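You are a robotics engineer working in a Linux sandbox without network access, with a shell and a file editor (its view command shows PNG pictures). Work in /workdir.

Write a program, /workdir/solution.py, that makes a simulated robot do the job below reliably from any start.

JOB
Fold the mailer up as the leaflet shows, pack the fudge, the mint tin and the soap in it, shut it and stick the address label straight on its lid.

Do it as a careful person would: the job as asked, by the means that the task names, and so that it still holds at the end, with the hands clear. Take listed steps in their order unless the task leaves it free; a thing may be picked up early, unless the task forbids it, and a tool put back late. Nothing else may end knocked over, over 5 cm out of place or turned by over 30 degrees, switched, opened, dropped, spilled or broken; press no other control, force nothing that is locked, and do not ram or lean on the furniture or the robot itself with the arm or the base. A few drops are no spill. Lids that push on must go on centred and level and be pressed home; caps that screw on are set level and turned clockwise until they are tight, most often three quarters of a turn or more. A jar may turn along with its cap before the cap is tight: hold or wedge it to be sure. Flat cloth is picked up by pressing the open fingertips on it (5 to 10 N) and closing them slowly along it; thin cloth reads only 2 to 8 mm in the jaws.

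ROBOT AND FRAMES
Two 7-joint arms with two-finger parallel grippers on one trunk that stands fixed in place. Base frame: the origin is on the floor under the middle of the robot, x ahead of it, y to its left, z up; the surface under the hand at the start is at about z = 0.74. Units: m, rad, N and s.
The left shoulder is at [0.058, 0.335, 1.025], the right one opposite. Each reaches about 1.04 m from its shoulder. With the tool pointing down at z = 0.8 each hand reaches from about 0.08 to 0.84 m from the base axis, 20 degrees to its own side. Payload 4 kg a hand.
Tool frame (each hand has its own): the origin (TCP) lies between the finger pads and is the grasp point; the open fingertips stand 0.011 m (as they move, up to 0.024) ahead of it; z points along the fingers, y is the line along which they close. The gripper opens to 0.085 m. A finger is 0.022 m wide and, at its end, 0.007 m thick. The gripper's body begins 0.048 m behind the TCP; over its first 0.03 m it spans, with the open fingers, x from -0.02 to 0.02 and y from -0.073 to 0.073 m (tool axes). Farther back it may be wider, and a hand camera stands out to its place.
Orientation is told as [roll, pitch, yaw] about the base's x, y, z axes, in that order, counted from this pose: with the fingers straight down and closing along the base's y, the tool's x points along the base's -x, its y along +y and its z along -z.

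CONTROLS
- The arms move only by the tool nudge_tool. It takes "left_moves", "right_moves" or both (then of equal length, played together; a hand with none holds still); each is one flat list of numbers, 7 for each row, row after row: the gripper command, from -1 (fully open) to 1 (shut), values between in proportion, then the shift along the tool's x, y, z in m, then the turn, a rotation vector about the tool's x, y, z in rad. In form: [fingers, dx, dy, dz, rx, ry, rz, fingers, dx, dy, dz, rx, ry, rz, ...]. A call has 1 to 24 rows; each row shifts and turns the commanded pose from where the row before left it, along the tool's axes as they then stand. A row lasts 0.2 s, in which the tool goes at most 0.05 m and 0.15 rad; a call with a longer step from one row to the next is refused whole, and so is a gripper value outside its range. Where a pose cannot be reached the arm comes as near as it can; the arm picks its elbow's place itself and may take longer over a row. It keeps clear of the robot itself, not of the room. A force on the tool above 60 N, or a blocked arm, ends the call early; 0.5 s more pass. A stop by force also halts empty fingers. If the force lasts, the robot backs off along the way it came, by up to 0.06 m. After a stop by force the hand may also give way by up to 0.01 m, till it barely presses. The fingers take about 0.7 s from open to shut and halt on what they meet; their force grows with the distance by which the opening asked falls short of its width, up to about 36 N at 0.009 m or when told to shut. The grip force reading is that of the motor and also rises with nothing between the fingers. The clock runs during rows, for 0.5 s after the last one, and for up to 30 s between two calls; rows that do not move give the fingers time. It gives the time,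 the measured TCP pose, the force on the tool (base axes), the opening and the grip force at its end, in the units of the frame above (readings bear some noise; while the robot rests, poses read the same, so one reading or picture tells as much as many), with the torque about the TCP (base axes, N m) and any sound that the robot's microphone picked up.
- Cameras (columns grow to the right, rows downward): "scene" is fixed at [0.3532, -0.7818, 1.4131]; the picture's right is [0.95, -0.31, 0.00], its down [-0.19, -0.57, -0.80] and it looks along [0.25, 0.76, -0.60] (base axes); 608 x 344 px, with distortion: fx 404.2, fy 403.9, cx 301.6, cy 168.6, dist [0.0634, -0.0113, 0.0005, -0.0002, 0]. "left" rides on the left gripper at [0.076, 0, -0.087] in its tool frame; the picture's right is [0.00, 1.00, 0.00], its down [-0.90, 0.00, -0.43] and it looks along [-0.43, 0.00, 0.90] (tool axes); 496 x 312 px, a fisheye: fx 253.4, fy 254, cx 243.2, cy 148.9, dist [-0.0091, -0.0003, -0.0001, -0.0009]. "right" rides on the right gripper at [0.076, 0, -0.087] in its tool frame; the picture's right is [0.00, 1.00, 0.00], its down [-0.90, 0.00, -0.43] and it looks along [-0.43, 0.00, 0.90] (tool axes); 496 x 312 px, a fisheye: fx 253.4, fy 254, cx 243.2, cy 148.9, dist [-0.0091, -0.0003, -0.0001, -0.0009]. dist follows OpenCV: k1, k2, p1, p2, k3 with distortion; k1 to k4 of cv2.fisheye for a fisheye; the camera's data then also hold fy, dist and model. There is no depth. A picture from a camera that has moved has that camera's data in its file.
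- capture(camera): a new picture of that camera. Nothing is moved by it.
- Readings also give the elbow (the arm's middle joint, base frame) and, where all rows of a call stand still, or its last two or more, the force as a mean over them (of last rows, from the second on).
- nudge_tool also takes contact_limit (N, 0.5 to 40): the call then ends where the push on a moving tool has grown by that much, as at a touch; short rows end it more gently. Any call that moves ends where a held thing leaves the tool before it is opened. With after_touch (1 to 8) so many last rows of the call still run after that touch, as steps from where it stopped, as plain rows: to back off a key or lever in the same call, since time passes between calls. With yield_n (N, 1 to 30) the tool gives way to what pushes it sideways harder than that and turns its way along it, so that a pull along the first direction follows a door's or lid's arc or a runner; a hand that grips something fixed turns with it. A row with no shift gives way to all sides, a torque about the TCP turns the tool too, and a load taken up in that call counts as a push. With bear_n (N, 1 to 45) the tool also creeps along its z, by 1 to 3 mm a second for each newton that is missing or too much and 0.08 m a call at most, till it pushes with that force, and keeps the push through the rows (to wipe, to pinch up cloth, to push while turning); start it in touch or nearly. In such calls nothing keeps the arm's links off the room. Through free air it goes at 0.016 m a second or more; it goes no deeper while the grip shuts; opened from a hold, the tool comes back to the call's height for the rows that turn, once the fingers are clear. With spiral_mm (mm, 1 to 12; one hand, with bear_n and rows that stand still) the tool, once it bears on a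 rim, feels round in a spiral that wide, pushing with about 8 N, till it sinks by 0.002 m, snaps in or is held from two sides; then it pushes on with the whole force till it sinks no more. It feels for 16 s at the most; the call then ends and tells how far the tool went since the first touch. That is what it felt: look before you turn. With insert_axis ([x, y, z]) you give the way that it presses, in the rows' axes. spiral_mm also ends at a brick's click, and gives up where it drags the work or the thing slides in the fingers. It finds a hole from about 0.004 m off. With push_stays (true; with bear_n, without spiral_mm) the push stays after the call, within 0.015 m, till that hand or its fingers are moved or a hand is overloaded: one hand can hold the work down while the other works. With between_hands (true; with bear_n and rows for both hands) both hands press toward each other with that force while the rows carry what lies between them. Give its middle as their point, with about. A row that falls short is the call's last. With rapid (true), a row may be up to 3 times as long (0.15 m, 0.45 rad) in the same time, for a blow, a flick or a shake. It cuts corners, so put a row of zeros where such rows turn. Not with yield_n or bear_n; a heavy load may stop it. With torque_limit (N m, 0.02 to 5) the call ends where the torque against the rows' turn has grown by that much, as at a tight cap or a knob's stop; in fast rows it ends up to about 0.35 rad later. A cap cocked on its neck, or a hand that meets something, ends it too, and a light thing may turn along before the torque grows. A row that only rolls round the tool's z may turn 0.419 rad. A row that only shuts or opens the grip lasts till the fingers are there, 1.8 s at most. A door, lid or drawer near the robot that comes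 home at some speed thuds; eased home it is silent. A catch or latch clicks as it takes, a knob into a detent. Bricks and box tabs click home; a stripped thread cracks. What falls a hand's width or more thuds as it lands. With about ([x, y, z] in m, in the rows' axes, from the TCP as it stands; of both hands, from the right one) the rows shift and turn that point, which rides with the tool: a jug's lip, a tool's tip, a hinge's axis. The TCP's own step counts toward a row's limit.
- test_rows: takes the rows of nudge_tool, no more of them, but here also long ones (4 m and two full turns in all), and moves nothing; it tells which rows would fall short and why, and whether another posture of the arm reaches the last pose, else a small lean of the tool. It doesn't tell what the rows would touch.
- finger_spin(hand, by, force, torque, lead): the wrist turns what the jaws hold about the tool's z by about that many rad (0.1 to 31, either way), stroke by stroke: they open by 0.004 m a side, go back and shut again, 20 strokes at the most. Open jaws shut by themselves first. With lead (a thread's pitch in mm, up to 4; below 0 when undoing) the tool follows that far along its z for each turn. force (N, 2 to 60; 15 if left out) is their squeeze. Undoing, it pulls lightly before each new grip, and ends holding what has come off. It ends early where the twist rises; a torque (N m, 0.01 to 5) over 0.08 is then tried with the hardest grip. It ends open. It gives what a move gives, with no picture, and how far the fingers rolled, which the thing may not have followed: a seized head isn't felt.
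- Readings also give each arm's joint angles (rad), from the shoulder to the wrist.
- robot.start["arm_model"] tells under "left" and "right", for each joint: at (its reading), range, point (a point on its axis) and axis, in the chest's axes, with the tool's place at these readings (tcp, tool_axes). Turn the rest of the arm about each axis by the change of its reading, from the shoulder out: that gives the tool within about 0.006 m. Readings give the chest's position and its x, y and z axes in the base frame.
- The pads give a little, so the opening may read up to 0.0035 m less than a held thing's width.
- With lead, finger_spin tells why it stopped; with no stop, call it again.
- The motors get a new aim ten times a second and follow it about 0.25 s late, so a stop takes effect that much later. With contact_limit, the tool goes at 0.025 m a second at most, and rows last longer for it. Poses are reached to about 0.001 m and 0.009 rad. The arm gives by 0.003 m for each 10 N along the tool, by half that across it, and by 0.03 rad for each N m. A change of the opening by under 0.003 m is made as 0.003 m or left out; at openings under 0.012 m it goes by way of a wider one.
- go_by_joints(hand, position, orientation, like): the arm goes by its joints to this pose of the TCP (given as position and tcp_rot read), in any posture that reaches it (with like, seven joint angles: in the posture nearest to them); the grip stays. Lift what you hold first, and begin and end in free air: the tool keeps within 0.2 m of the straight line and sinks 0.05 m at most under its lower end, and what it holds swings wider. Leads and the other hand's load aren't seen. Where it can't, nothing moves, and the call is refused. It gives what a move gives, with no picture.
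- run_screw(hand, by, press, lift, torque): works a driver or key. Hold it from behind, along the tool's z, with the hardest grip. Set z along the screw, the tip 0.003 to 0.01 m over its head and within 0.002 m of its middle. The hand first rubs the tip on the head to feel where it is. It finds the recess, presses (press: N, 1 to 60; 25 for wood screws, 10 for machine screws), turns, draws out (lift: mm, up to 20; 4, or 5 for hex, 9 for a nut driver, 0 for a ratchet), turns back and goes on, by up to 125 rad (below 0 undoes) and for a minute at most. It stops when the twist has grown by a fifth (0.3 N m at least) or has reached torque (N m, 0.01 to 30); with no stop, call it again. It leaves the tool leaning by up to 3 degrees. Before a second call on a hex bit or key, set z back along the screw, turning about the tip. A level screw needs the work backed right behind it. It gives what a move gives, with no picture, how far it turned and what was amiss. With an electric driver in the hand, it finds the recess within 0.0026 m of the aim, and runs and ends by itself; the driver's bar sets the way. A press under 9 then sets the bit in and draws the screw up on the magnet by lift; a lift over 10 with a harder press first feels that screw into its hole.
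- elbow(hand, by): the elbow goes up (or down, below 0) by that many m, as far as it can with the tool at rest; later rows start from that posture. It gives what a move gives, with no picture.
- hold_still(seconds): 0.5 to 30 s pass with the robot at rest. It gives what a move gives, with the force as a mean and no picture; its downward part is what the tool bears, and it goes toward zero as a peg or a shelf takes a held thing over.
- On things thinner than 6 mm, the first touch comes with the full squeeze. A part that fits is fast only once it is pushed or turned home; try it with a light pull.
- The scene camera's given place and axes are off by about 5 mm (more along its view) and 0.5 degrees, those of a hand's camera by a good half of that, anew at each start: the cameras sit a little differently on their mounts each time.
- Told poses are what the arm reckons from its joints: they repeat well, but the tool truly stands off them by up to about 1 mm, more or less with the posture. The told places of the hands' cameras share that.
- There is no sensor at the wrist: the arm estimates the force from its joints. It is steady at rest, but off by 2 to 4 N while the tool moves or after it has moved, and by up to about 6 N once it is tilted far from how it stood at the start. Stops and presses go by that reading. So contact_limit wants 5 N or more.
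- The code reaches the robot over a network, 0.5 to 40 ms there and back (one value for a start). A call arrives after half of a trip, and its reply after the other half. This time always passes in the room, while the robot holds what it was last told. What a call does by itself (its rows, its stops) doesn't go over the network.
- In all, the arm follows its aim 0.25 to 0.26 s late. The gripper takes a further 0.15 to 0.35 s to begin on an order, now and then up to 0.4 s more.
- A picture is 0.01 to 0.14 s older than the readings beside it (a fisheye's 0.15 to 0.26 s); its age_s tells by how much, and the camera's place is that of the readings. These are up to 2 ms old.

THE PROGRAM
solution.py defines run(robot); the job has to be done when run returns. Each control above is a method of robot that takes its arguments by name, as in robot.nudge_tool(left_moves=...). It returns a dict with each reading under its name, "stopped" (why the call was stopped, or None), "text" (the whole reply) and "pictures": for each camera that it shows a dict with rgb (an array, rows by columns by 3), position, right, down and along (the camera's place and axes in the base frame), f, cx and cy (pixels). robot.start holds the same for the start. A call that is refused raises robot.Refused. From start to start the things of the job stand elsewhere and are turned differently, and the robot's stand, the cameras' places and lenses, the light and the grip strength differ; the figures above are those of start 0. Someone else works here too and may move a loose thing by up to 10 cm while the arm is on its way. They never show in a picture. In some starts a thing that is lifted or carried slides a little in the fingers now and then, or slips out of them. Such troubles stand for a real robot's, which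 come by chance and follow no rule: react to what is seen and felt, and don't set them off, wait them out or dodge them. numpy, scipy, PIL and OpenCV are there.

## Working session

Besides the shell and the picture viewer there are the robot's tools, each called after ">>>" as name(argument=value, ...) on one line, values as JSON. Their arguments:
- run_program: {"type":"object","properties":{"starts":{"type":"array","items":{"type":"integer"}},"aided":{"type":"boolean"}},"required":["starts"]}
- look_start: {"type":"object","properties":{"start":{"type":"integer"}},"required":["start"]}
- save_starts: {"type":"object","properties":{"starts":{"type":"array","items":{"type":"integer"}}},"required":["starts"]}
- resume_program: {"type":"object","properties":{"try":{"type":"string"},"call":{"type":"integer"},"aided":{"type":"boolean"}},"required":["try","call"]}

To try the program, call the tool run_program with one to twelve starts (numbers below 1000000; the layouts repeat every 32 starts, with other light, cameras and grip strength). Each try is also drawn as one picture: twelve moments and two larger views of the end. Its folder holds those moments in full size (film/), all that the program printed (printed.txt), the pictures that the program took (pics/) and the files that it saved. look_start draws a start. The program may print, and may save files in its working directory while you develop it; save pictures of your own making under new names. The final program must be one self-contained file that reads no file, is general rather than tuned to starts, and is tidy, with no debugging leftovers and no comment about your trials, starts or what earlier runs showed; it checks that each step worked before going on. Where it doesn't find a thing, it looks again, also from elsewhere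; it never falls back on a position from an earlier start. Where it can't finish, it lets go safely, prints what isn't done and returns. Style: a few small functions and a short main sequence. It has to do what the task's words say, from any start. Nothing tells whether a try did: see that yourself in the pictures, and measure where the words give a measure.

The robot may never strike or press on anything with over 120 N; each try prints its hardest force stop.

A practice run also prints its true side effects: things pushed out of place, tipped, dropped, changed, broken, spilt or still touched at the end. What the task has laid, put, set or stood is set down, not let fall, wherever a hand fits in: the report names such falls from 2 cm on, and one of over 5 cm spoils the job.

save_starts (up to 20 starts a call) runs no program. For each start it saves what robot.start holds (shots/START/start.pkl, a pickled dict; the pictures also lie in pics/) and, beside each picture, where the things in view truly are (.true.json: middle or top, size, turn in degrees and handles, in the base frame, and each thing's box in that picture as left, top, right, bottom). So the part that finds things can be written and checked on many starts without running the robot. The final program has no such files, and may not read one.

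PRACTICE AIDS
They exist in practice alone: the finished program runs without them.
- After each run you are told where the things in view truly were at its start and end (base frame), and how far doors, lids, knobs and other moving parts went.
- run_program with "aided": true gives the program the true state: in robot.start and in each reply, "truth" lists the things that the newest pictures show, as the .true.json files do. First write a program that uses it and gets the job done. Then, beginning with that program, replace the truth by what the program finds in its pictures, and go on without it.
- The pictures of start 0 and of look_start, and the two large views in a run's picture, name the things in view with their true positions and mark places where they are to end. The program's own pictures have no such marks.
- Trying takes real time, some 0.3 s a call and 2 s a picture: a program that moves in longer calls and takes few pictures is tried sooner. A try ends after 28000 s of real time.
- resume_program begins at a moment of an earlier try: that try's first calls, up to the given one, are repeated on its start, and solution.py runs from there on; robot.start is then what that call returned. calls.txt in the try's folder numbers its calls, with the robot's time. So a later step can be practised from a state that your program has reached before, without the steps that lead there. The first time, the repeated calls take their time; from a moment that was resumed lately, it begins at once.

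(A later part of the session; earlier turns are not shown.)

>>> run_program(starts=[412,413,414,415,416,417,418,419,420,421,422,423], aided=true)

```text
start 412: the program ran to its end; ended at 1056 s after 583 calls; force stops 0; side effects: none; picture: runs/163_start412/film.png
truly, at the start (base frame, m): mailer middle [0.549, -0.076, 0.741], turned -91.0 degrees; fudge middle [0.7, 0.194, 0.748], turned -53.0 degrees; mailer inside top [0.553, -0.076, 0.743], turned -91.0 degrees; mint tin middle [0.514, 0.283, 0.748], turned 151.0 degrees; soap middle [0.485, 0.404, 0.748], turned 100.0 degrees; address label middle [0.487, -0.401, 0.816], turned -122.0 degrees; mailer right outer wall middle [0.546, -0.209, 0.741], turned to -0.0 degrees (shut 90.0, open 0.0); mailer right front ear middle [0.454, -0.195, 0.741], turned to -0.0 degrees (shut 90.0, open 0.0); mailer right wall top middle [0.545, -0.247, 0.741], turned to 0.0 degrees (shut 90.0, open 0.0); mailer front wall middle [0.456, -0.074, 0.741], turned to 0.0 degrees (shut 90.0, open 0.0); mailer right back ear middle [0.639, -0.199, 0.741], turned to 0.0 degrees (shut 90.0, open 0.0); mailer right inner wall middle [0.545, -0.284, 0.741], turned to 0.0 degrees (shut 90.0, open 0.0); mailer back wall middle [0.643, -0.078, 0.741], turned to -0.0 degrees (shut 90.0, open 0.0); mailer right lid wing middle [0.732, -0.193, 0.741], turned to 0.0 degrees (shut 90.0, open 0.0); mailer left front ear middle [0.46, 0.048, 0.741], turned to -0.0 degrees (shut 90.0, open 0.0); mailer left outer wall middle [0.552, 0.057, 0.741], turned to -0.0 degrees (shut 90.0, open 0.0)
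truly, at the end (base frame, m): address label middle [0.535, 0.006, 0.81], turned -91.0 degrees
truly, parts that move: mailer right outer wall turns from 90 (shut) to 0 (open) degrees: -0 at the start, -0 to 90.5 on the way, 89.6 at the end; mailer right front ear turns from 90 (shut) to 0 (open) degrees: -0 at the start, -3.8 to 156.1 on the way, 89.5 at the end; mailer right wall top turns from 90 (shut) to 0 (open) degrees: 0 at the start, 0 to 92.5 on the way, 90.5 at the end; mailer front wall turns from 90 (shut) to 0 (open) degrees: 0 at the start, 0 to 143.6 on the way, 89.4 at the end; mailer right back ear turns from 90 (shut) to 0 (open) degrees: 0 at the start, -1 to 152.6 on the way, 89.5 at the end; mailer right inner wall turns from 90 (shut) to 0 (open) degrees: 0 at the start, -0.1 to 154.7 on the way, 88.9 at the end; mailer back wall turns from 90 (shut) to 0 (open) degrees: -0 at the start, -0 to 143.2 on the way, 90.8 at the end; mailer right lid wing turns from 90 (shut) to 0 (open) degrees: 0 at the start, 0 to 158.3 on the way, 93.8 at the end

start 413: the program ran to its end; ended at 1112 s after 648 calls; force stops 0; side effects: none; picture: runs/163_start413/film.png
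truly, at the start (base frame, m): mailer middle [0.521, 0.125, 0.741], turned -160.0 degrees; fudge middle [0.665, 0.348, 0.748], turned -90.0 degrees; mailer inside top [0.523, 0.121, 0.743], turned -160.0 degrees; mint tin middle [0.503, 0.395, 0.748], turned 24.0 degrees; soap middle [0.618, 0.467, 0.748], turned 88.0 degrees; address label middle [0.53, -0.287, 0.816], turned -53.0 degrees; mailer right lid wing middle [0.478, -0.088, 0.741], turned to 0.0 degrees (shut 90.0, open 0.0); mailer right back ear middle [0.438, -0.003, 0.741], turned to 0.0 degrees (shut 90.0, open 0.0); mailer lid middle [0.584, -0.049, 0.741], turned to -0.0 degrees (shut 90.0, open 0.0); mailer back wall middle [0.553, 0.037, 0.741], turned to -0.0 degrees (shut 90.0, open 0.0); label feeder middle [0.556, -0.267, 0.777], turned -53.0 degrees; mailer right outer wall middle [0.396, 0.08, 0.741], turned to -0.0 degrees (shut 90.0, open 0.0); mailer tuck flap middle [0.614, -0.132, 0.741], turned to -0.0 degrees (shut 90.0, open 0.0); mailer right wall top middle [0.36, 0.067, 0.741], turned to -0.0 degrees (shut 90.0, open 0.0); mailer left front ear middle [0.604, 0.253, 0.741], turned to -0.0 degrees (shut 90.0, open 0.0); mailer right inner wall middle [0.325, 0.054, 0.741], turned to -0.0 degrees (shut 90.0, open 0.0)
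truly, at the end (base frame, m): address label middle [0.532, 0.001, 0.81], turned -92.0 degrees
truly, parts that move: mailer right lid wing turns from 90 (shut) to 0 (open) degrees: 0 at the start, 0 to 160.6 on the way, 93.3 at the end; mailer right back ear turns from 90 (shut) to 0 (open) degrees: 0 at the start, -6 to 153.5 on the way, 89.5 at the end; mailer lid turns from 90 (shut) to 0 (open) degrees: -0 at the start, -4 to 91.5 on the way, 91.5 at the end; mailer back wall turns from 90 (shut) to 0 (open) degrees: -0 at the start, -0 to 143.9 on the way, 90.8 at the end; mailer right outer wall turns from 90 (shut) to 0 (open) degrees: -0 at the start, -0 to 90.5 on the way, 89.6 at the end; mailer tuck flap turns from 90 (shut) to 0 (open) degrees: -0 at the start, -0 to 127.3 on the way, 88.1 at the end; mailer right wall top turns from 90 (shut) to 0 (open) degrees: -0 at the start, -0 to 94.1 on the way, 91 at the end; mailer left front ear turns from 90 (shut) to 0 (open) degrees: -0 at the start, -15.8 to 154.6 on the way, 89.5 at the end
Stopped: stopped in row 13 (right hand): the arm was blocked (hand on something outside); the commanded pose is now the measured one. Not done: tip test

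start 414: the program ran to its end; ended at 1065 s after 584 calls; force stops 0; side effects: none; picture: runs/163_start414/film.png
truly, at the start (base frame, m): mailer middle [0.546, -0.055, 0.741], turned -82.0 degrees; fudge middle [0.715, 0.186, 0.748], turned -125.0 degrees; mailer inside top [0.55, -0.054, 0.743], turned -82.0 degrees; mint tin middle [0.699, 0.369, 0.748], turned -17.0 degrees; soap middle [0.481, 0.318, 0.748], turned 30.0 degrees; address label middle [0.62, -0.41, 0.816], turned -102.0 degrees; mailer right outer wall middle [0.565, -0.186, 0.741], turned to -0.0 degrees (shut 90.0, open 0.0); mailer right front ear middle [0.472, -0.188, 0.741], turned to -0.0 degrees (shut 90.0, open 0.0); mailer front wall middle [0.454, -0.068, 0.741], turned to 0.0 degrees (shut 90.0, open 0.0); mailer right wall top middle [0.571, -0.224, 0.741], turned to 0.0 degrees (shut 90.0, open 0.0); mailer right back ear middle [0.655, -0.161, 0.741], turned to 0.0 degrees (shut 90.0, open 0.0); mailer right inner wall middle [0.576, -0.26, 0.741], turned to 0.0 degrees (shut 90.0, open 0.0); mailer back wall middle [0.639, -0.041, 0.741], turned to -0.0 degrees (shut 90.0, open 0.0); mailer left front ear middle [0.438, 0.052, 0.741], turned to -0.0 degrees (shut 90.0, open 0.0); mailer left outer wall middle [0.527, 0.077, 0.741], turned to -0.0 degrees (shut 90.0, open 0.0); mailer right lid wing middle [0.746, -0.14, 0.741], turned to 0.0 degrees (shut 90.0, open 0.0)
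truly, at the end (base frame, m): address label middle [0.533, 0.002, 0.81], turned -92.0 degrees
truly, parts that move: mailer right outer wall turns from 90 (shut) to 0 (open) degrees: -0 at the start, -0 to 90.5 on the way, 89.6 at the end; mailer right front ear turns from 90 (shut) to 0 (open) degrees: -0 at the start, -5.9 to 157.3 on the way, 89.5 at the end; mailer front wall turns from 90 (shut) to 0 (open) degrees: 0 at the start, 0 to 144.1 on the way, 89.4 at the end; mailer right wall top turns from 90 (shut) to 0 (open) degrees: 0 at the start, 0 to 94 on the way, 90.8 at the end; mailer right back ear turns from 90 (shut) to 0 (open) degrees: 0 at the start, -5.3 to 149.4 on the way, 89.5 at the end; mailer right inner wall turns from 90 (shut) to 0 (open) degrees: 0 at the start, -0.1 to 154.6 on the way, 88.6 at the end; mailer back wall turns from 90 (shut) to 0 (open) degrees: -0 at the start, -0 to 143.7 on the way, 90.8 at the end; mailer left front ear turns from 90 (shut) to 0 (open) degrees: -0 at the start, -17.4 to 158.3 on the way, 89.7 at the end

start 415: the program ran to its end; ended at 114 s after 82 calls; force stops 0; side effects: none; picture: runs/163_start415/film.png
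truly, at the start (base frame, m): mailer middle [0.521, 0.024, 0.741], turned -84.0 degrees; fudge middle [0.61, 0.47, 0.748], turned -145.0 degrees; mailer inside top [0.525, 0.024, 0.743], turned -84.0 degrees; mint tin middle [0.766, 0.346, 0.748], turned -19.0 degrees; soap middle [0.628, 0.313, 0.748], turned -59.0 degrees; address label middle [0.651, -0.248, 0.816], turned -116.0 degrees; mailer right front ear middle [0.442, -0.106, 0.741], turned to -0.0 degrees (shut 90.0, open 0.0); mailer left inner wall middle [0.5, 0.231, 0.741], turned to 0.0 degrees (shut 90.0, open 0.0); mailer right outer wall middle [0.535, -0.108, 0.741], turned to -0.0 degrees (shut 90.0, open 0.0); mailer front wall middle [0.429, 0.014, 0.741], turned to 0.0 degrees (shut 90.0, open 0.0); mailer left wall top middle [0.504, 0.194, 0.741], turned to 0.0 degrees (shut 90.0, open 0.0); mailer right wall top middle [0.539, -0.146, 0.741], turned to 0.0 degrees (shut 90.0, open 0.0); mailer left outer wall middle [0.508, 0.156, 0.741], turned to -0.0 degrees (shut 90.0, open 0.0); mailer right inner wall middle [0.543, -0.183, 0.741], turned to 0.0 degrees (shut 90.0, open 0.0); mailer left front ear middle [0.417, 0.135, 0.741], turned to -0.0 degrees (shut 90.0, open 0.0); mailer right back ear middle [0.626, -0.087, 0.741], turned to 0.0 degrees (shut 90.0, open 0.0)
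truly, at the end (base frame, m): mailer middle [0.521, 0.024, 0.741], turned -84.0 degrees; fudge middle [0.645, 0.545, 0.748], turned -145.0 degrees; mailer inside top [0.525, 0.024, 0.743], turned -84.0 degrees; mint tin middle [0.547, 0.629, 0.748], turned -19.0 degrees; soap middle [0.627, 0.312, 0.748], turned -59.0 degrees; address label middle [0.651, -0.248, 0.816], turned -116.0 degrees
truly, parts that move: mailer right front ear turns from 90 (shut) to 0 (open) degrees: -0 at the start, -0 to -0 on the way, -0 at the end; mailer left inner wall turns from 90 (shut) to 0 (open) degrees: 0 at the start, 0 to 0 on the way, 0 at the end; mailer right outer wall turns from 90 (shut) to 0 (open) degrees: -0 at the start, -0 to -0 on the way, -0 at the end; mailer front wall turns from 90 (shut) to 0 (open) degrees: 0 at the start, 0 to 0 on the way, 0 at the end; mailer left wall top turns from 90 (shut) to 0 (open) degrees: 0 at the start, 0 to 0 on the way, 0 at the end; mailer right wall top turns from 90 (shut) to 0 (open) degrees: 0 at the start, 0 to 0 on the way, 0 at the end; mailer left outer wall turns from 90 (shut) to 0 (open) degrees: -0 at the start, -0 to -0 on the way, -0 at the end; mailer right inner wall turns from 90 (shut) to 0 (open) degrees: 0 at the start, 0 to 0 on the way, 0 at the end
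Stopped: there is no room for the soap. Not done: lay out, fold tray, pack goods, shut mailer, label mailer, tip test

start 416: the program ran to its end; ended at 1098 s after 631 calls; force stops 0; side effects: none; picture: runs/163_start416/film.png
truly, at the start (base frame, m): mailer middle [0.63, -0.033, 0.741], turned 138.0 degrees; fudge middle [0.671, 0.251, 0.748], turned -102.0 degrees; mailer inside top [0.627, -0.036, 0.743], turned 138.0 degrees; mint tin middle [0.567, 0.365, 0.748], turned -136.0 degrees; soap middle [0.501, 0.246, 0.748], turned 88.0 degrees; address label middle [0.684, -0.422, 0.816], turned -108.0 degrees; mailer left lid wing middle [0.587, -0.246, 0.741], turned to 0.0 degrees (shut 90.0, open 0.0); mailer lid middle [0.504, -0.17, 0.741], turned to -0.0 degrees (shut 90.0, open 0.0); mailer tuck flap middle [0.445, -0.235, 0.741], turned to -0.0 degrees (shut 90.0, open 0.0); mailer right inner wall middle [0.476, 0.108, 0.741], turned to 0.0 degrees (shut 90.0, open 0.0); mailer left back ear middle [0.657, -0.183, 0.741], turned to 0.0 degrees (shut 90.0, open 0.0); mailer back wall middle [0.566, -0.102, 0.741], turned to -0.0 degrees (shut 90.0, open 0.0); mailer right wall top middle [0.504, 0.083, 0.741], turned to 0.0 degrees (shut 90.0, open 0.0); mailer right front ear middle [0.602, 0.117, 0.741], turned to -0.0 degrees (shut 90.0, open 0.0); mailer right lid wing middle [0.421, -0.094, 0.741], turned to 0.0 degrees (shut 90.0, open 0.0); mailer right outer wall middle [0.532, 0.057, 0.741], turned to -0.0 degrees (shut 90.0, open 0.0)
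truly, at the end (base frame, m): address label middle [0.537, 0.001, 0.81], turned -91.0 degrees
truly, parts that move: mailer left lid wing turns from 90 (shut) to 0 (open) degrees: 0 at the start, 0 to 161.2 on the way, 89.2 at the end; mailer lid turns from 90 (shut) to 0 (open) degrees: -0 at the start, -3.5 to 91.5 on the way, 91.2 at the end; mailer tuck flap turns from 90 (shut) to 0 (open) degrees: -0 at the start, -0 to 127.4 on the way, 88.4 at the end; mailer right inner wall turns from 90 (shut) to 0 (open) degrees: 0 at the start, 0 to 154.5 on the way, 88.8 at the end; mailer left back ear turns from 90 (shut) to 0 (open) degrees: 0 at the start, -17.6 to 150.8 on the way, 89.5 at the end; mailer back wall turns from 90 (shut) to 0 (open) degrees: -0 at the start, -0 to 143.7 on the way, 90.8 at the end; mailer right wall top turns from 90 (shut) to 0 (open) degrees: 0 at the start, 0 to 94 on the way, 90.6 at the end; mailer right front ear turns from 90 (shut) to 0 (open) degrees: -0 at the start, -4.9 to 156.6 on the way, 89.5 at the end

start 417: the program ran to its end; ended at 1100 s after 606 calls; force stops 0; side effects: none; picture: runs/163_start417/film.png
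truly, at the start (base frame, m): mailer middle [0.562, 0.082, 0.741], turned -173.0 degrees; fudge middle [0.675, 0.444, 0.748], turned -35.0 degrees; mailer inside top [0.563, 0.078, 0.743], turned -173.0 degrees; mint tin middle [0.505, 0.554, 0.748], turned -167.0 degrees; soap middle [0.436, 0.397, 0.748], turned -156.0 degrees; address label middle [0.431, -0.327, 0.816], turned -65.0 degrees; mailer right inner wall middle [0.356, 0.058, 0.741], turned to -0.0 degrees (shut 90.0, open 0.0); mailer right back ear middle [0.453, -0.024, 0.741], turned to 0.0 degrees (shut 90.0, open 0.0); mailer right wall top middle [0.393, 0.062, 0.741], turned to -0.0 degrees (shut 90.0, open 0.0); mailer right outer wall middle [0.43, 0.066, 0.741], turned to -0.0 degrees (shut 90.0, open 0.0); mailer right lid wing middle [0.472, -0.116, 0.741], turned to 0.0 degrees (shut 90.0, open 0.0); mailer right front ear middle [0.431, 0.159, 0.741], turned to -0.0 degrees (shut 90.0, open 0.0); mailer back wall middle [0.573, -0.011, 0.741], turned to -0.0 degrees (shut 90.0, open 0.0); mailer lid middle [0.584, -0.103, 0.741], turned to -0.0 degrees (shut 90.0, open 0.0); mailer front wall middle [0.552, 0.174, 0.741], turned to 0.0 degrees (shut 90.0, open 0.0); label feeder middle [0.461, -0.313, 0.777], turned -65.0 degrees
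truly, at the end (base frame, m): address label middle [0.533, 0.008, 0.81], turned -92.0 degrees
truly, parts that move: mailer right inner wall turns from 90 (shut) to 0 (open) degrees: -0 at the start, -0.2 to 154.5 on the way, 89.4 at the end; mailer right back ear turns from 90 (shut) to 0 (open) degrees: 0 at the start, -4.8 to 151.2 on the way, 89.5 at the end; mailer right wall top turns from 90 (shut) to 0 (open) degrees: -0 at the start, -0 to 94 on the way, 90 at the end; mailer right outer wall turns from 90 (shut) to 0 (open) degrees: -0 at the start, -0 to 90.5 on the way, 89.6 at the end; mailer right lid wing turns from 90 (shut) to 0 (open) degrees: 0 at the start, 0 to 159 on the way, 93.7 at the end; mailer right front ear turns from 90 (shut) to 0 (open) degrees: -0 at the start, -3.3 to 157.8 on the way, 89.7 at the end; mailer back wall turns from 90 (shut) to 0 (open) degrees: -0 at the start, -0 to 143.5 on the way, 90.8 at the end; mailer lid turns from 90 (shut) to 0 (open) degrees: -0 at the start, -3.9 to 91.5 on the way, 91.3 at the end

start 418: the program ran to its end; ended at 1020 s after 592 calls; force stops 0; side effects: none; picture: runs/163_start418/film.png
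truly, at the start (base frame, m): mailer middle [0.487, -0.051, 0.741], turned -85.0 degrees; fudge middle [0.73, 0.322, 0.748], turned -153.0 degrees; mailer inside top [0.491, -0.051, 0.743], turned -85.0 degrees; mint tin middle [0.586, 0.228, 0.748], turned 65.0 degrees; soap middle [0.454, 0.276, 0.748], turned -112.0 degrees; address label middle [0.494, -0.421, 0.816], turned -105.0 degrees; mailer right outer wall middle [0.5, -0.183, 0.741], turned to -0.0 degrees (shut 90.0, open 0.0); mailer right wall top middle [0.503, -0.221, 0.741], turned to 0.0 degrees (shut 90.0, open 0.0); mailer right inner wall middle [0.507, -0.258, 0.741], turned to 0.0 degrees (shut 90.0, open 0.0); mailer right back ear middle [0.59, -0.163, 0.741], turned to 0.0 degrees (shut 90.0, open 0.0); mailer right front ear middle [0.407, -0.181, 0.741], turned to -0.0 degrees (shut 90.0, open 0.0); mailer back wall middle [0.58, -0.042, 0.741], turned to -0.0 degrees (shut 90.0, open 0.0); mailer front wall middle [0.394, -0.06, 0.741], turned to 0.0 degrees (shut 90.0, open 0.0); mailer right lid wing middle [0.682, -0.146, 0.741], turned to 0.0 degrees (shut 90.0, open 0.0); label feeder middle [0.525, -0.43, 0.777], turned -105.0 degrees; mailer lid middle [0.672, -0.033, 0.741], turned to -0.0 degrees (shut 90.0, open 0.0)
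truly, at the end (base frame, m): address label middle [0.535, 0.001, 0.81], turned -91.0 degrees
truly, parts that move: mailer right outer wall turns from 90 (shut) to 0 (open) degrees: -0 at the start, -0 to 90.5 on the way, 89.6 at the end; mailer right wall top turns from 90 (shut) to 0 (open) degrees: 0 at the start, 0 to 94.1 on the way, 90.4 at the end; mailer right inner wall turns from 90 (shut) to 0 (open) degrees: 0 at the start, -0.1 to 154.7 on the way, 89 at the end; mailer right back ear turns from 90 (shut) to 0 (open) degrees: 0 at the start, -5.8 to 152 on the way, 89.5 at the end; mailer right front ear turns from 90 (shut) to 0 (open) degrees: -0 at the start, -4.7 to 159.4 on the way, 89.5 at the end; mailer back wall turns from 90 (shut) to 0 (open) degrees: -0 at the start, -0 to 143.8 on the way, 90.8 at the end; mailer front wall turns from 90 (shut) to 0 (open) degrees: 0 at the start, 0 to 143.6 on the way, 89.4 at the end; mailer right lid wing turns from 90 (shut) to 0 (open) degrees: 0 at the start, 0 to 158.5 on the way, 92.9 at the end

start 419: the program ran to its end; ended at 1049 s after 596 calls; force stops 0; side effects: none; picture: runs/163_start419/film.png
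truly, at the start (base frame, m): mailer middle [0.498, -0.136, 0.741], turned -15.0 degrees; fudge middle [0.607, 0.387, 0.748], turned -107.0 degrees; mailer inside top [0.499, -0.132, 0.743], turned -15.0 degrees; mint tin middle [0.424, 0.188, 0.748], turned 91.0 degrees; soap middle [0.361, 0.407, 0.748], turned -178.0 degrees; address label middle [0.475, -0.386, 0.816], turned -121.0 degrees; mailer front wall middle [0.475, -0.226, 0.741], turned to 0.0 degrees (shut 90.0, open 0.0); mailer right outer wall middle [0.627, -0.17, 0.741], turned to -0.0 degrees (shut 90.0, open 0.0); mailer right front ear middle [0.592, -0.256, 0.741], turned to -0.0 degrees (shut 90.0, open 0.0); mailer back wall middle [0.522, -0.046, 0.741], turned to -0.0 degrees (shut 90.0, open 0.0); mailer right wall top middle [0.664, -0.179, 0.741], turned to 0.0 degrees (shut 90.0, open 0.0); mailer right back ear middle [0.639, -0.078, 0.741], turned to 0.0 degrees (shut 90.0, open 0.0); mailer left outer wall middle [0.37, -0.103, 0.741], turned to -0.0 degrees (shut 90.0, open 0.0); mailer left front ear middle [0.358, -0.195, 0.741], turned to -0.0 degrees (shut 90.0, open 0.0); mailer tuck flap middle [0.567, 0.129, 0.741], turned to -0.0 degrees (shut 90.0, open 0.0); mailer right inner wall middle [0.7, -0.189, 0.741], turned to 0.0 degrees (shut 90.0, open 0.0)
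truly, at the end (base frame, m): address label middle [0.54, 0.005, 0.81], turned -90.0 degrees
truly, parts that move: mailer front wall turns from 90 (shut) to 0 (open) degrees: 0 at the start, -0.2 to 143.8 on the way, 89.4 at the end; mailer right outer wall turns from 90 (shut) to 0 (open) degrees: -0 at the start, -0 to 90.5 on the way, 89.6 at the end; mailer right front ear turns from 90 (shut) to 0 (open) degrees: -0 at the start, -5.1 to 158.5 on the way, 89.6 at the end; mailer back wall turns from 90 (shut) to 0 (open) degrees: -0 at the start, -0 to 144 on the way, 90.8 at the end; mailer right wall top turns from 90 (shut) to 0 (open) degrees: 0 at the start, 0 to 94 on the way, 90.7 at the end; mailer right back ear turns from 90 (shut) to 0 (open) degrees: 0 at the start, -6.2 to 152.1 on the way, 89.5 at the end; mailer left outer wall turns from 90 (shut) to 0 (open) degrees: -0 at the start, -0.1 to 90.5 on the way, 89.6 at the end; mailer left front ear turns from 90 (shut) to 0 (open) degrees: -0 at the start, -17.7 to 154.8 on the way, 89.5 at the end

start 420: the program ran to its end; ended at 1092 s after 612 calls; force stops 0; side effects: none; picture: runs/163_start420/film.png
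truly, at the start (base frame, m): mailer middle [0.519, -0.041, 0.741], turned -99.0 degrees; fudge middle [0.629, 0.341, 0.748], turned -99.0 degrees; mailer inside top [0.523, -0.041, 0.743], turned -99.0 degrees; mint tin middle [0.685, 0.147, 0.748], turned -136.0 degrees; soap middle [0.506, 0.275, 0.748], turned -150.0 degrees; address label middle [0.658, -0.347, 0.816], turned -64.0 degrees; mailer right wall top middle [0.493, -0.209, 0.741], turned to 0.0 degrees (shut 90.0, open 0.0); mailer right outer wall middle [0.499, -0.172, 0.741], turned to -0.0 degrees (shut 90.0, open 0.0); mailer right inner wall middle [0.487, -0.246, 0.741], turned to 0.0 degrees (shut 90.0, open 0.0); mailer right back ear middle [0.591, -0.174, 0.741], turned to 0.0 degrees (shut 90.0, open 0.0); mailer right front ear middle [0.409, -0.146, 0.741], turned to -0.0 degrees (shut 90.0, open 0.0); mailer back wall middle [0.611, -0.055, 0.741], turned to -0.0 degrees (shut 90.0, open 0.0); mailer right lid wing middle [0.685, -0.18, 0.741], turned to 0.0 degrees (shut 90.0, open 0.0); label feeder middle [0.688, -0.333, 0.777], turned -64.0 degrees; mailer front wall middle [0.427, -0.026, 0.741], turned to 0.0 degrees (shut 90.0, open 0.0); mailer left front ear middle [0.446, 0.093, 0.741], turned to -0.0 degrees (shut 90.0, open 0.0)
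truly, at the end (base frame, m): address label middle [0.535, 0.003, 0.81], turned -91.0 degrees
truly, parts that move: mailer right wall top turns from 90 (shut) to 0 (open) degrees: 0 at the start, 0 to 94 on the way, 90.8 at the end; mailer right outer wall turns from 90 (shut) to 0 (open) degrees: -0 at the start, -0 to 90.5 on the way, 89.6 at the end; mailer right inner wall turns from 90 (shut) to 0 (open) degrees: 0 at the start, 0 to 154.5 on the way, 88.6 at the end; mailer right back ear turns from 90 (shut) to 0 (open) degrees: 0 at the start, -4.4 to 152.9 on the way, 89.5 at the end; mailer right front ear turns from 90 (shut) to 0 (open) degrees: -0 at the start, -5 to 157 on the way, 89.5 at the end; mailer back wall turns from 90 (shut) to 0 (open) degrees: -0 at the start, -0.1 to 143.3 on the way, 90.8 at the end; mailer right lid wing turns from 90 (shut) to 0 (open) degrees: 0 at the start, 0 to 155.5 on the way, 91.5 at the end; mailer front wall turns from 90 (shut) to 0 (open) degrees: 0 at the start, 0 to 143.8 on the way, 89.4 at the end

start 421: the program ran to its end; ended at 1070 s after 601 calls; force stops 0; side effects: none; picture: runs/163_start421/film.png
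truly, at the start (base frame, m): mailer middle [0.549, 0.037, 0.741], turned -120.0 degrees; fudge middle [0.613, 0.496, 0.748], turned -83.0 degrees; mailer inside top [0.553, 0.035, 0.743], turned -120.0 degrees; mint tin middle [0.736, 0.302, 0.748], turned 1.0 degrees; soap middle [0.588, 0.335, 0.748], turned 79.0 degrees; address label middle [0.577, -0.331, 0.816], turned -69.0 degrees; mailer right back ear middle [0.568, -0.114, 0.741], turned to 0.0 degrees (shut 90.0, open 0.0); mailer right wall top middle [0.463, -0.111, 0.741], turned to 0.0 degrees (shut 90.0, open 0.0); mailer right inner wall middle [0.444, -0.143, 0.741], turned to 0.0 degrees (shut 90.0, open 0.0); mailer right outer wall middle [0.482, -0.078, 0.741], turned to -0.0 degrees (shut 90.0, open 0.0); mailer right lid wing middle [0.653, -0.154, 0.741], turned to 0.0 degrees (shut 90.0, open 0.0); label feeder middle [0.608, -0.319, 0.777], turned -69.0 degrees; mailer right front ear middle [0.409, -0.022, 0.741], turned to -0.0 degrees (shut 90.0, open 0.0); mailer back wall middle [0.63, -0.01, 0.741], turned to -0.0 degrees (shut 90.0, open 0.0); mailer lid middle [0.709, -0.057, 0.741], turned to -0.0 degrees (shut 90.0, open 0.0); mailer front wall middle [0.469, 0.084, 0.741], turned to 0.0 degrees (shut 90.0, open 0.0)
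truly, at the end (base frame, m): address label middle [0.535, 0.003, 0.81], turned -90.0 degrees
truly, parts that move: mailer right back ear turns from 90 (shut) to 0 (open) degrees: 0 at the start, -5.6 to 149 on the way, 89.5 at the end; mailer right wall top turns from 90 (shut) to 0 (open) degrees: 0 at the start, 0 to 94 on the way, 91 at the end; mailer right inner wall turns from 90 (shut) to 0 (open) degrees: 0 at the start, 0 to 154.5 on the way, 88.4 at the end; mailer right outer wall turns from 90 (shut) to 0 (open) degrees: -0 at the start, -0 to 90.5 on the way, 89.6 at the end; mailer right lid wing turns from 90 (shut) to 0 (open) degrees: 0 at the start, 0 to 154.9 on the way, 91 at the end; mailer right front ear turns from 90 (shut) to 0 (open) degrees: -0 at the start, -5.2 to 157.6 on the way, 89.5 at the end; mailer back wall turns from 90 (shut) to 0 (open) degrees: -0 at the start, -0 to 143.8 on the way, 90.8 at the end; mailer lid turns from 90 (shut) to 0 (open) degrees: -0 at the start, -3.4 to 91.5 on the way, 91.4 at the end

start 422: the program ran to its end; ended at 1093 s after 611 calls; force stops 0; side effects: none; picture: runs/163_start422/film.png
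truly, at the start (base frame, m): mailer middle [0.63, -0.032, 0.741], turned 74.0 degrees; fudge middle [0.741, 0.407, 0.748], turned 30.0 degrees; mailer inside top [0.626, -0.031, 0.743], turned 74.0 degrees; mint tin middle [0.517, 0.198, 0.748], turned 143.0 degrees; soap middle [0.609, 0.333, 0.748], turned 50.0 degrees; address label middle [0.577, -0.465, 0.816], turned -62.0 degrees; mailer left inner wall middle [0.571, -0.232, 0.741], turned to 0.0 degrees (shut 90.0, open 0.0); mailer left wall top middle [0.582, -0.196, 0.741], turned to 0.0 degrees (shut 90.0, open 0.0); mailer left back ear middle [0.507, -0.123, 0.741], turned to 0.0 degrees (shut 90.0, open 0.0); mailer left outer wall middle [0.592, -0.16, 0.741], turned to -0.0 degrees (shut 90.0, open 0.0); mailer left lid wing middle [0.42, -0.088, 0.741], turned to 0.0 degrees (shut 90.0, open 0.0); mailer right lid wing middle [0.483, 0.128, 0.741], turned to 0.0 degrees (shut 90.0, open 0.0); mailer right back ear middle [0.575, 0.11, 0.741], turned to 0.0 degrees (shut 90.0, open 0.0); mailer left front ear middle [0.684, -0.175, 0.741], turned to -0.0 degrees (shut 90.0, open 0.0); mailer back wall middle [0.54, -0.006, 0.741], turned to -0.0 degrees (shut 90.0, open 0.0); mailer lid middle [0.452, 0.02, 0.741], turned to -0.0 degrees (shut 90.0, open 0.0)
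truly, at the end (base frame, m): address label middle [0.535, 0.001, 0.81], turned -92.0 degrees
truly, parts that move: mailer left inner wall turns from 90 (shut) to 0 (open) degrees: 0 at the start, 0 to 154.4 on the way, 89.8 at the end; mailer left wall top turns from 90 (shut) to 0 (open) degrees: 0 at the start, 0 to 94 on the way, 89.6 at the end; mailer left back ear turns from 90 (shut) to 0 (open) degrees: 0 at the start, -17.4 to 150.9 on the way, 89.5 at the end; mailer left outer wall turns from 90 (shut) to 0 (open) degrees: -0 at the start, -0 to 90.4 on the way, 89.6 at the end; mailer left lid wing turns from 90 (shut) to 0 (open) degrees: 0 at the start, 0 to 159.3 on the way, 89.2 at the end; mailer right lid wing turns from 90 (shut) to 0 (open) degrees: 0 at the start, 0 to 159.5 on the way, 94.7 at the end; mailer right back ear turns from 90 (shut) to 0 (open) degrees: 0 at the start, -4.4 to 150.1 on the way, 89.5 at the end; mailer left front ear turns from 90 (shut) to 0 (open) degrees: -0 at the start, -17.6 to 158.9 on the way, 89.7 at the end

start 423: the program ran to its end; ended at 1034 s after 578 calls; force stops 0; side effects: none; picture: runs/163_start423/film.png
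truly, at the start (base frame, m): mailer middle [0.53, 0.086, 0.741], turned -106.0 degrees; fudge middle [0.653, 0.422, 0.748], turned 162.0 degrees; mailer inside top [0.534, 0.085, 0.743], turned -106.0 degrees; mint tin middle [0.721, 0.273, 0.748], turned -170.0 degrees; soap middle [0.527, 0.437, 0.748], turned 118.0 degrees; address label middle [0.508, -0.313, 0.816], turned -109.0 degrees; mailer right front ear middle [0.407, -0.005, 0.741], turned to -0.0 degrees (shut 90.0, open 0.0); mailer left inner wall middle [0.588, 0.286, 0.741], turned to 0.0 degrees (shut 90.0, open 0.0); mailer right outer wall middle [0.493, -0.042, 0.741], turned to -0.0 degrees (shut 90.0, open 0.0); mailer right wall top middle [0.482, -0.078, 0.741], turned to 0.0 degrees (shut 90.0, open 0.0); mailer right inner wall middle [0.472, -0.114, 0.741], turned to 0.0 degrees (shut 90.0, open 0.0); mailer front wall middle [0.44, 0.112, 0.741], turned to 0.0 degrees (shut 90.0, open 0.0); mailer left wall top middle [0.578, 0.25, 0.741], turned to 0.0 degrees (shut 90.0, open 0.0); mailer left front ear middle [0.475, 0.228, 0.741], turned to -0.0 degrees (shut 90.0, open 0.0); mailer left outer wall middle [0.567, 0.214, 0.741], turned to -0.0 degrees (shut 90.0, open 0.0); mailer right back ear middle [0.584, -0.056, 0.741], turned to 0.0 degrees (shut 90.0, open 0.0)
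truly, at the end (base frame, m): address label middle [0.534, 0.005, 0.81], turned -91.0 degrees
truly, parts that move: mailer right front ear turns from 90 (shut) to 0 (open) degrees: -0 at the start, -1.9 to 156.5 on the way, 89.5 at the end; mailer left inner wall turns from 90 (shut) to 0 (open) degrees: 0 at the start, 0 to 154.5 on the way, 90.3 at the end; mailer right outer wall turns from 90 (shut) to 0 (open) degrees: -0 at the start, -0 to 90.5 on the way, 89.6 at the end; mailer right wall top turns from 90 (shut) to 0 (open) degrees: 0 at the start, 0 to 94 on the way, 90.8 at the end; mailer right inner wall turns from 90 (shut) to 0 (open) degrees: 0 at the start, -0.3 to 154.5 on the way, 88.6 at the end; mailer front wall turns from 90 (shut) to 0 (open) degrees: 0 at the start, 0 to 143.2 on the way, 89.4 at the end; mailer left wall top turns from 90 (shut) to 0 (open) degrees: 0 at the start, 0 to 94.3 on the way, 89.1 at the end; mailer left front ear turns from 90 (shut) to 0 (open) degrees: -0 at the start, -15.7 to 156.9 on the way, 89.5 at the end
```

```bash
cd /workdir && cp final_123.py solution.py; ./rb 163
```

```text
412 laid[535, 5, -91] = = = = = = end[536, 6, -91] T50 0.614, 0.005, 0.832
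413 laid[531, 2, -92] = = = = = = end[532, 1, -92] FAILED run:1259 tip_test:1359 tip_slow:1293 move:441 play:430 stopped in row 13 (right hand): the ar
414 laid[532, 2, -91] = = = = = = end[533, 2, -91] T50 0.612, 0.001, 0.831
415 FAILED run:1259 lay_out:716 make_room:686 put_aside:663 free_spot:653 there is no room for the soap
416 laid[535, 2, -91] = = = = = = end[536, 2, -91] T50 0.615, 0.0, 0.83
417 laid[534, 4, -92] = = = = = = end[534, 5, -92] T50 0.613, 0.003, 0.831
418 laid[535, 1, -91] = = = = = = end[536, 1, -91] T50 0.615, 0.0, 0.829
419 laid[538, 3, -90] = = = = = = end[540, 3, -90] T50 0.617, 0.004, 0.829
420 laid[534, 2, -91] = = = = = = end[535, 3, -91] T50 0.615, 0.002, 0.83
421 laid[533, 4, -90] [535, 4, -90] = = = = = end[535, 4, -90] T50 0.615, 0.003, 0.83
422 laid[534, 2, -92] = = = = = = end[535, 2, -92] T50 0.613, -0.001, 0.83
423 laid[533, 5, -91] = = = = = = end[534, 6, -91] T50 0.612, 0.003, 0.831
```

```bash
cd /workdir && md5sum solution.py final_123.py; cat src/4_lay.py; cut -c1-260 runs/163_start415/log.txt
```

```text
11dd83a813253c66ce5dfc436805ffaa  solution.py
11dd83a813253c66ce5dfc436805ffaa  final_123.py

# ---------------------------------------------------------------- laying the work out

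MIDDLE, RADIUS = shift(y=0.05), 0.275  # of the circle round the flat blank
GRIPS = {name: tip(z=0.0055, lean_y=12 if name == 'fudge' else -18, opening=GOODS[name][1]) for name in GOODS}


def locate(bot, name, hand):
    """Look for a thing from above, then from other places."""
    for y in (0.3, 0.42, 0.16):
        bot.go(hand, overview(hand, y))
        found = find(bot.views(hand), name)
        if found:
            return found
    raise Failed(f'the {name} is not seen')


def calibrate(bot):
    """See the flat blank from several sides, to learn its place and how the cameras sit on the hands."""
    mounts = {(kind, hand, i): spread for kind, spread in (('offset', 0.003), ('tilt', 0.4))
              for hand in HANDS for i in range(3)}
    for _ in range(3):
        bot.move({hand: [OPEN, overview(hand)] for hand in HANDS})
        views = bot.views()
        bot.mailer = find(views, 'mailer') or locate(bot, 'mailer', LEFT)
        middle = on_table(*point(bot.box @ MIDDLE)[:2])
        tour = {h: [middle @ tip(h * 0.2, -0.06, 0.2, 0, h * 20), middle @ tip(h * 0.2, 0, 0.24, -h * 90, h * 35),
                    middle @ tip(h * 0.14, 0, 0.22, -h * 180, h * 10, -20)] for h in HANDS}
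        for stop in range(3):
            bot.move({hand: [tour[hand][stop]] for hand in HANDS})
            views += bot.views()
        bot.move({hand: [tour[hand][1], overview(hand)] for hand in HANDS})
        state = fit(views, 'mailer', bot.mailer, {**PLACE, **mounts})
        log('   calibrate', state['agreement'], np.array([state[k] * (1000 if k[0] == 'offset' else 1) for k in mounts]))  # DEV
        if state['agreement'] > 0.85:
            bot.mounts.update({key: state.pop(key) for key in mounts})
            bot.mailer = state
            return views
    raise Failed('the blank could not be measured')


def plan(bot, views):
    """Choose where the mailer is worked on: clear of the table's edge, the leaflet and the feeder."""
    label = find(views[1:2], 'label') or locate(bot, 'label', RIGHT)
    label['yaw'] = wrap(label['yaw'], -180, 180)
    bot.feeder = max(point(on_table(**label), x, y)[1] for x in (-0.06, 0.06) for y in (-0.026, 0.092))
    y = max(0.03, bot.feeder + 0.375)
    top = table_top(views)
    bot.edge, bot.end = np.percentile(GRID[top, 0], 0.5), np.percentile(GRID[top, 1], 99.5)
    behind = (GRID[..., 0] > bot.edge + 0.3) & (abs(GRID[..., 1] - y) < 0.2) & ~top & ~from_above(views, 'mailer')
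    leaflet = GRID[largest(cv2.morphologyEx(np.uint8(behind), cv2.MORPH_OPEN, np.ones((4, 4))))]
    room = np.min(leaflet[:, 0] - np.sqrt(RADIUS ** 2 - (leaflet[:, 1] - y) ** 2), initial=1) - 0.055
    flat = min(np.clip(bot.edge + 0.07, 0.49, 0.555), room)
    bot.flat_place, bot.far_place, bot.place = (
        on_table(x, y, -91.5 + 50 * y) for x in (flat, max(0.57, bot.edge + 0.115), max(0.515, bot.edge + 0.05)))
    bot.packing_place = on_table(max(0.53, bot.edge + 0.06), 0.02)
    log('   plan', np.array([bot.edge, bot.end, room, bot.feeder, y]) * 1000)  # DEV


def leeway(bot, spots):
    """How far spots on the table lie from where the blank and the left hand will pass."""
    beside = spots[:, 1] - point(bot.packing_place)[1] - 0.19
    if ('top', RIGHT) in bot.mailer:
        return beside
    way = np.linspace(point(bot.box @ MIDDLE), point(bot.flat_place @ MIDDLE), 10)[:, None, :2]
    return np.min([norm(spots - way, axis=2).min(0) - RADIUS, norm(spots - point(bot.place, -0.28)[:2], axis=1) - 0.06,
                   beside], 0)


def bearing(state):
    """The direction from the left shoulder to a thing."""
    return np.degrees(np.arctan2(state['y'] - SHOULDER[1], state['x'] - SHOULDER[0]))


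def grip(name, state):
    """The left hand's pose for the grip with which one of the goods is packed. None if it is out of reach."""
    least = np.clip(bearing(state) - 10, -5, 25)
    for spin in sorted(wrap(state['yaw'] + half, least) for half in (0, 180)):
        pose = on_table(state['x'], state['y'], spin - 90) @ GRIPS[name]
        if spin < least + 255 and 0.27 < stretch(LEFT, pose) < 0.715:
            return pose
    return None


def far_grip(name, state):
    """The pose for a grip that reaches farther. None if it would lean so that one finger passes over the good."""
    place = on_table(state['x'], state['y'], wrap(state['yaw'], 20, 180) - 90)
    pose = leaning(LEFT, place @ tip(z=0.0065, opening=GOODS[name][1]))
    return pose if abs(pose[2, 1]) < sin(7) else None


def rake(bot, name, state):
    """Draw one of the goods a little toward the shoulder, with the fingertips behind it."""
    outward = on_table(state['x'], state['y'], bearing(state) - 90)
    behind = np.max((rims(name, state)[0] - point(outward)) @ outward[:3, 1]) + 0.025
    above, start, end = (leaning(LEFT, outward @ tip(0, y, z, 180, opening=0.03))
                         for y, z in ((behind, 0.07), (behind, 0.01), (-0.015, 0.008)))
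    bot.go(LEFT, 0.03, above, above, start)
    bot.go(LEFT, end, step=0.015)
    bot.go(LEFT, above)


def squeeze(bot, name):
    """Shut the fingers on a good. They feel their way to the fudge's carton, which a full squeeze would crush."""
    width = GOODS[name][1]
    for short in np.arange(0.0007 if name == 'fudge' else 0.002, 0.0032, 0.00015):
        bot.go(LEFT, width + 0.004, width - short)
        log('   squeeze', name, short * 1000, bot.read(LEFT, 'grip_force'))  # DEV
        if bot.read(LEFT, 'grip_force') > 1.25:
            return True
    return False


def still_there(bot, name, state):
    """A closer look at one of the goods. None if it no longer lies where it lay."""
    now = best([track(bot.views(LEFT), name, state)], 0.45)
    return now if now and near(inv(on_table(**state)) @ on_table(**now), 0.012, 10) else None


def pick(bot, name, choose):
    """Take one of the goods with the left hand and lift it just over the others. Returns where it lay, or None."""
    state = locate(bot, name, LEFT)
    for height in (0.12, 0.035, 0.025):
        pose = choose(name, state) if state else None
        if pose is None:
            return None
        bot.go(LEFT, GOODS[name][1] + 0.018, up(pose, height))
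        if height > 0.03:
            state = still_there(bot, name, state)
    bot.go(LEFT, pose, step=0.01)
    if not squeeze(bot, name):
        bot.go(LEFT, GOODS[name][1] + 0.018, up(pose, 0.1))
        return None
    bot.taken = {LEFT: pose}
    bot.go(LEFT, up(pose, 0.019), step=0.01)
    return state


def set_down(bot, pose, opening):
    bot.go(LEFT, pose, step=0.008)
    bot.taken = {}
    bot.go(LEFT, opening)


def gap(spots, name, state):
    """How far spots on the table lie from one of the goods."""
    own = (spots - [state['x'], state['y']]) @ on_table(**state)[:2, :2]
    return np.max(abs(own) - np.divide(GOODS[name], 2), 1)


def free_spot(bot, name, state, others):
    """The nearest spot for one of the goods that is within reach, on the table and clear of all else."""
    def slack(spots):
        return np.min([leeway(bot, spots), spots[:, 0] - bot.edge, bot.end - spots[:, 1]]
                      + [gap(spots, *other) - 0.025 for other in others.items()], 0)

    here, spots = np.array([state['x'], state['y']]), GRID[::3, ::3].reshape(-1, 2)
    spots = spots[abs(norm(spots - SHOULDER[:2], axis=1) - 0.51) < 0.155]
    room = np.min([slack(spots + p - here) for p in rims(name, state)[0][:, :2]], 0)
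    if room.max() < 0.005:
        raise Failed(f'there is no room for the {name}')
    return min(spots[room >= min(room.max(), 0.025)],
               key=lambda p: (grip(name, dict(state, x=p[0], y=p[1])) is None, norm(p - here)))


def put_aside(bot, name, others):
    with contextlib.suppress(Slipped):
        state = pick(bot, name, far_grip)
        if not state:
            return
        x, y = free_spot(bot, name, state, others)
        there = shift(x - state['x'], y - state['y']) @ bot.taken[LEFT]
        bot.go(LEFT, up(there, 0.019), step=0.025)
        set_down(bot, there, GOODS[name][1] + 0.018)
    bot.go(LEFT, up(bot.aim[LEFT], 0.1))


def make_room(bot, names, wanted=None):
    """See to it that these goods lie out of the way, and that the wanted one lies within reach."""
    for _ in range(16):
        bot.go(LEFT, overview(LEFT))
        views = bot.views(LEFT)
        goods = {name: find(views, name) or locate(bot, name, LEFT) for name in names}
        log('   goods', goods)  # DEV
        amiss = [name for name, state in goods.items()
                 if leeway(bot, rims(name, state)[0][:, :2]).min() < 0 or name == wanted and grip(name, state) is None]
        if not amiss:
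            return
        name = max(amiss, key=lambda name: goods[name]['y'])
        state = goods.pop(name)
        if far_grip(name, state) is None:
            rake(bot, name, state)
        else:
            put_aside(bot, name, goods)
    raise Failed('the goods are in the way')


def slide(bot, goal, *creases):
    """Slide and turn the mailer to a place, under a fingertip of each hand. The right one keeps off the feeder."""
    for _ in range(14):
        now, to = bot.box @ MIDDLE, goal @ MIDDLE
        angle = np.degrees(twist(now, to)[2])
        if norm(point(bot.box) - point(goal)) < 0.012 and abs(angle) < 3:
            return
        angle = 0 if norm(point(now) - point(to)) > 0.04 and abs(angle) > 10 else np.clip(1.6 * angle, -70, 70)
        to = frame((now @ turn('z', angle))[:3, :3], point(to))
        across = on_table(*point(bot.box, 0, 0.005)[:2], -90 - angle / 2)
        out = {LEFT: -0.12, RIGHT: np.clip(point(across)[1] - bot.feeder - 0.105, 0.04, 0.12)}
        tips = {h: on_table(*point(across, out[h])[:2]) @ tip(0, 0, 2 * CARD, 0, h * 15, -12) for h in HANDS}
        bot.move({hand: [SHUT, back(tips[hand], 0.12), back(tips[hand], 0.01)] for hand in HANDS})
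        bot.move({hand: [up(tips[hand], -0.003)] for hand in HANDS}, step=0.005)
        count = int(2 + abs(angle) / 8)
        bot.move({hand: [shift(*point(blend(now, to, t) @ inv(now) @ across, out[hand]) - point(across, out[hand]))
                         @ bot.aim[hand] for t in np.linspace(0, 1.08, count)[1:]] for hand in HANDS}, step=0.025)
        bot.move({hand: [back(bot.aim[hand], 0.12)] for hand in HANDS})
        bot.look(*creases)
    raise Failed('the mailer does not slide into place')


def lay_out(bot):
    for hand in HANDS:
        bot.home(hand)
    plan(bot, calibrate(bot))
    make_room(bot, GOODS)
    mark('room')  # DEV
    bot.look()
    slide(bot, bot.flat_place)
   calibrate 0.9942 [ 3.8  0.1 -0.6 -1.6 -3.7 -0.3  0.1 -0.2 -0.3  0.3  0.2  0.2]
   plan [ 408.   736.   575.  -182.2  192.8]
   goods {mint tin:{x:0.7647 y:0.3446 yaw:-19.28 agreement:1} soap:{x:0.6274 y:0.3123 yaw:-59.05 agreement:1} fudge:{x:0.6093 y:0.4716 yaw:-144.6 agreement:1}}
   squeeze fudge 0.7 1.6
   goods {mint tin:{x:0.7646 y:0.3448 yaw:-19.57 agreement:1} soap:{x:0.6274 y:0.3123 yaw:-58.33 agreement:1} fudge:{x:0.6444 y:0.5453 yaw:-143.7 agreement:1}}
   squeeze mint tin 2 16.9
   goods {mint tin:{x:0.5463 y:0.6275 yaw:-18.95 agreement:1} soap:{x:0.6272 y:0.312 yaw:-58.23 agreement:1} fudge:{x:0.645 y:0.5447 yaw:-144.6 agreement:1}}
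   squeeze soap 2 16.7
FAILED run:1259 lay_out:716 make_room:686 put_aside:663 free_spot:653 there is no room for the soap
== end call 82 t114
real 108.9
```

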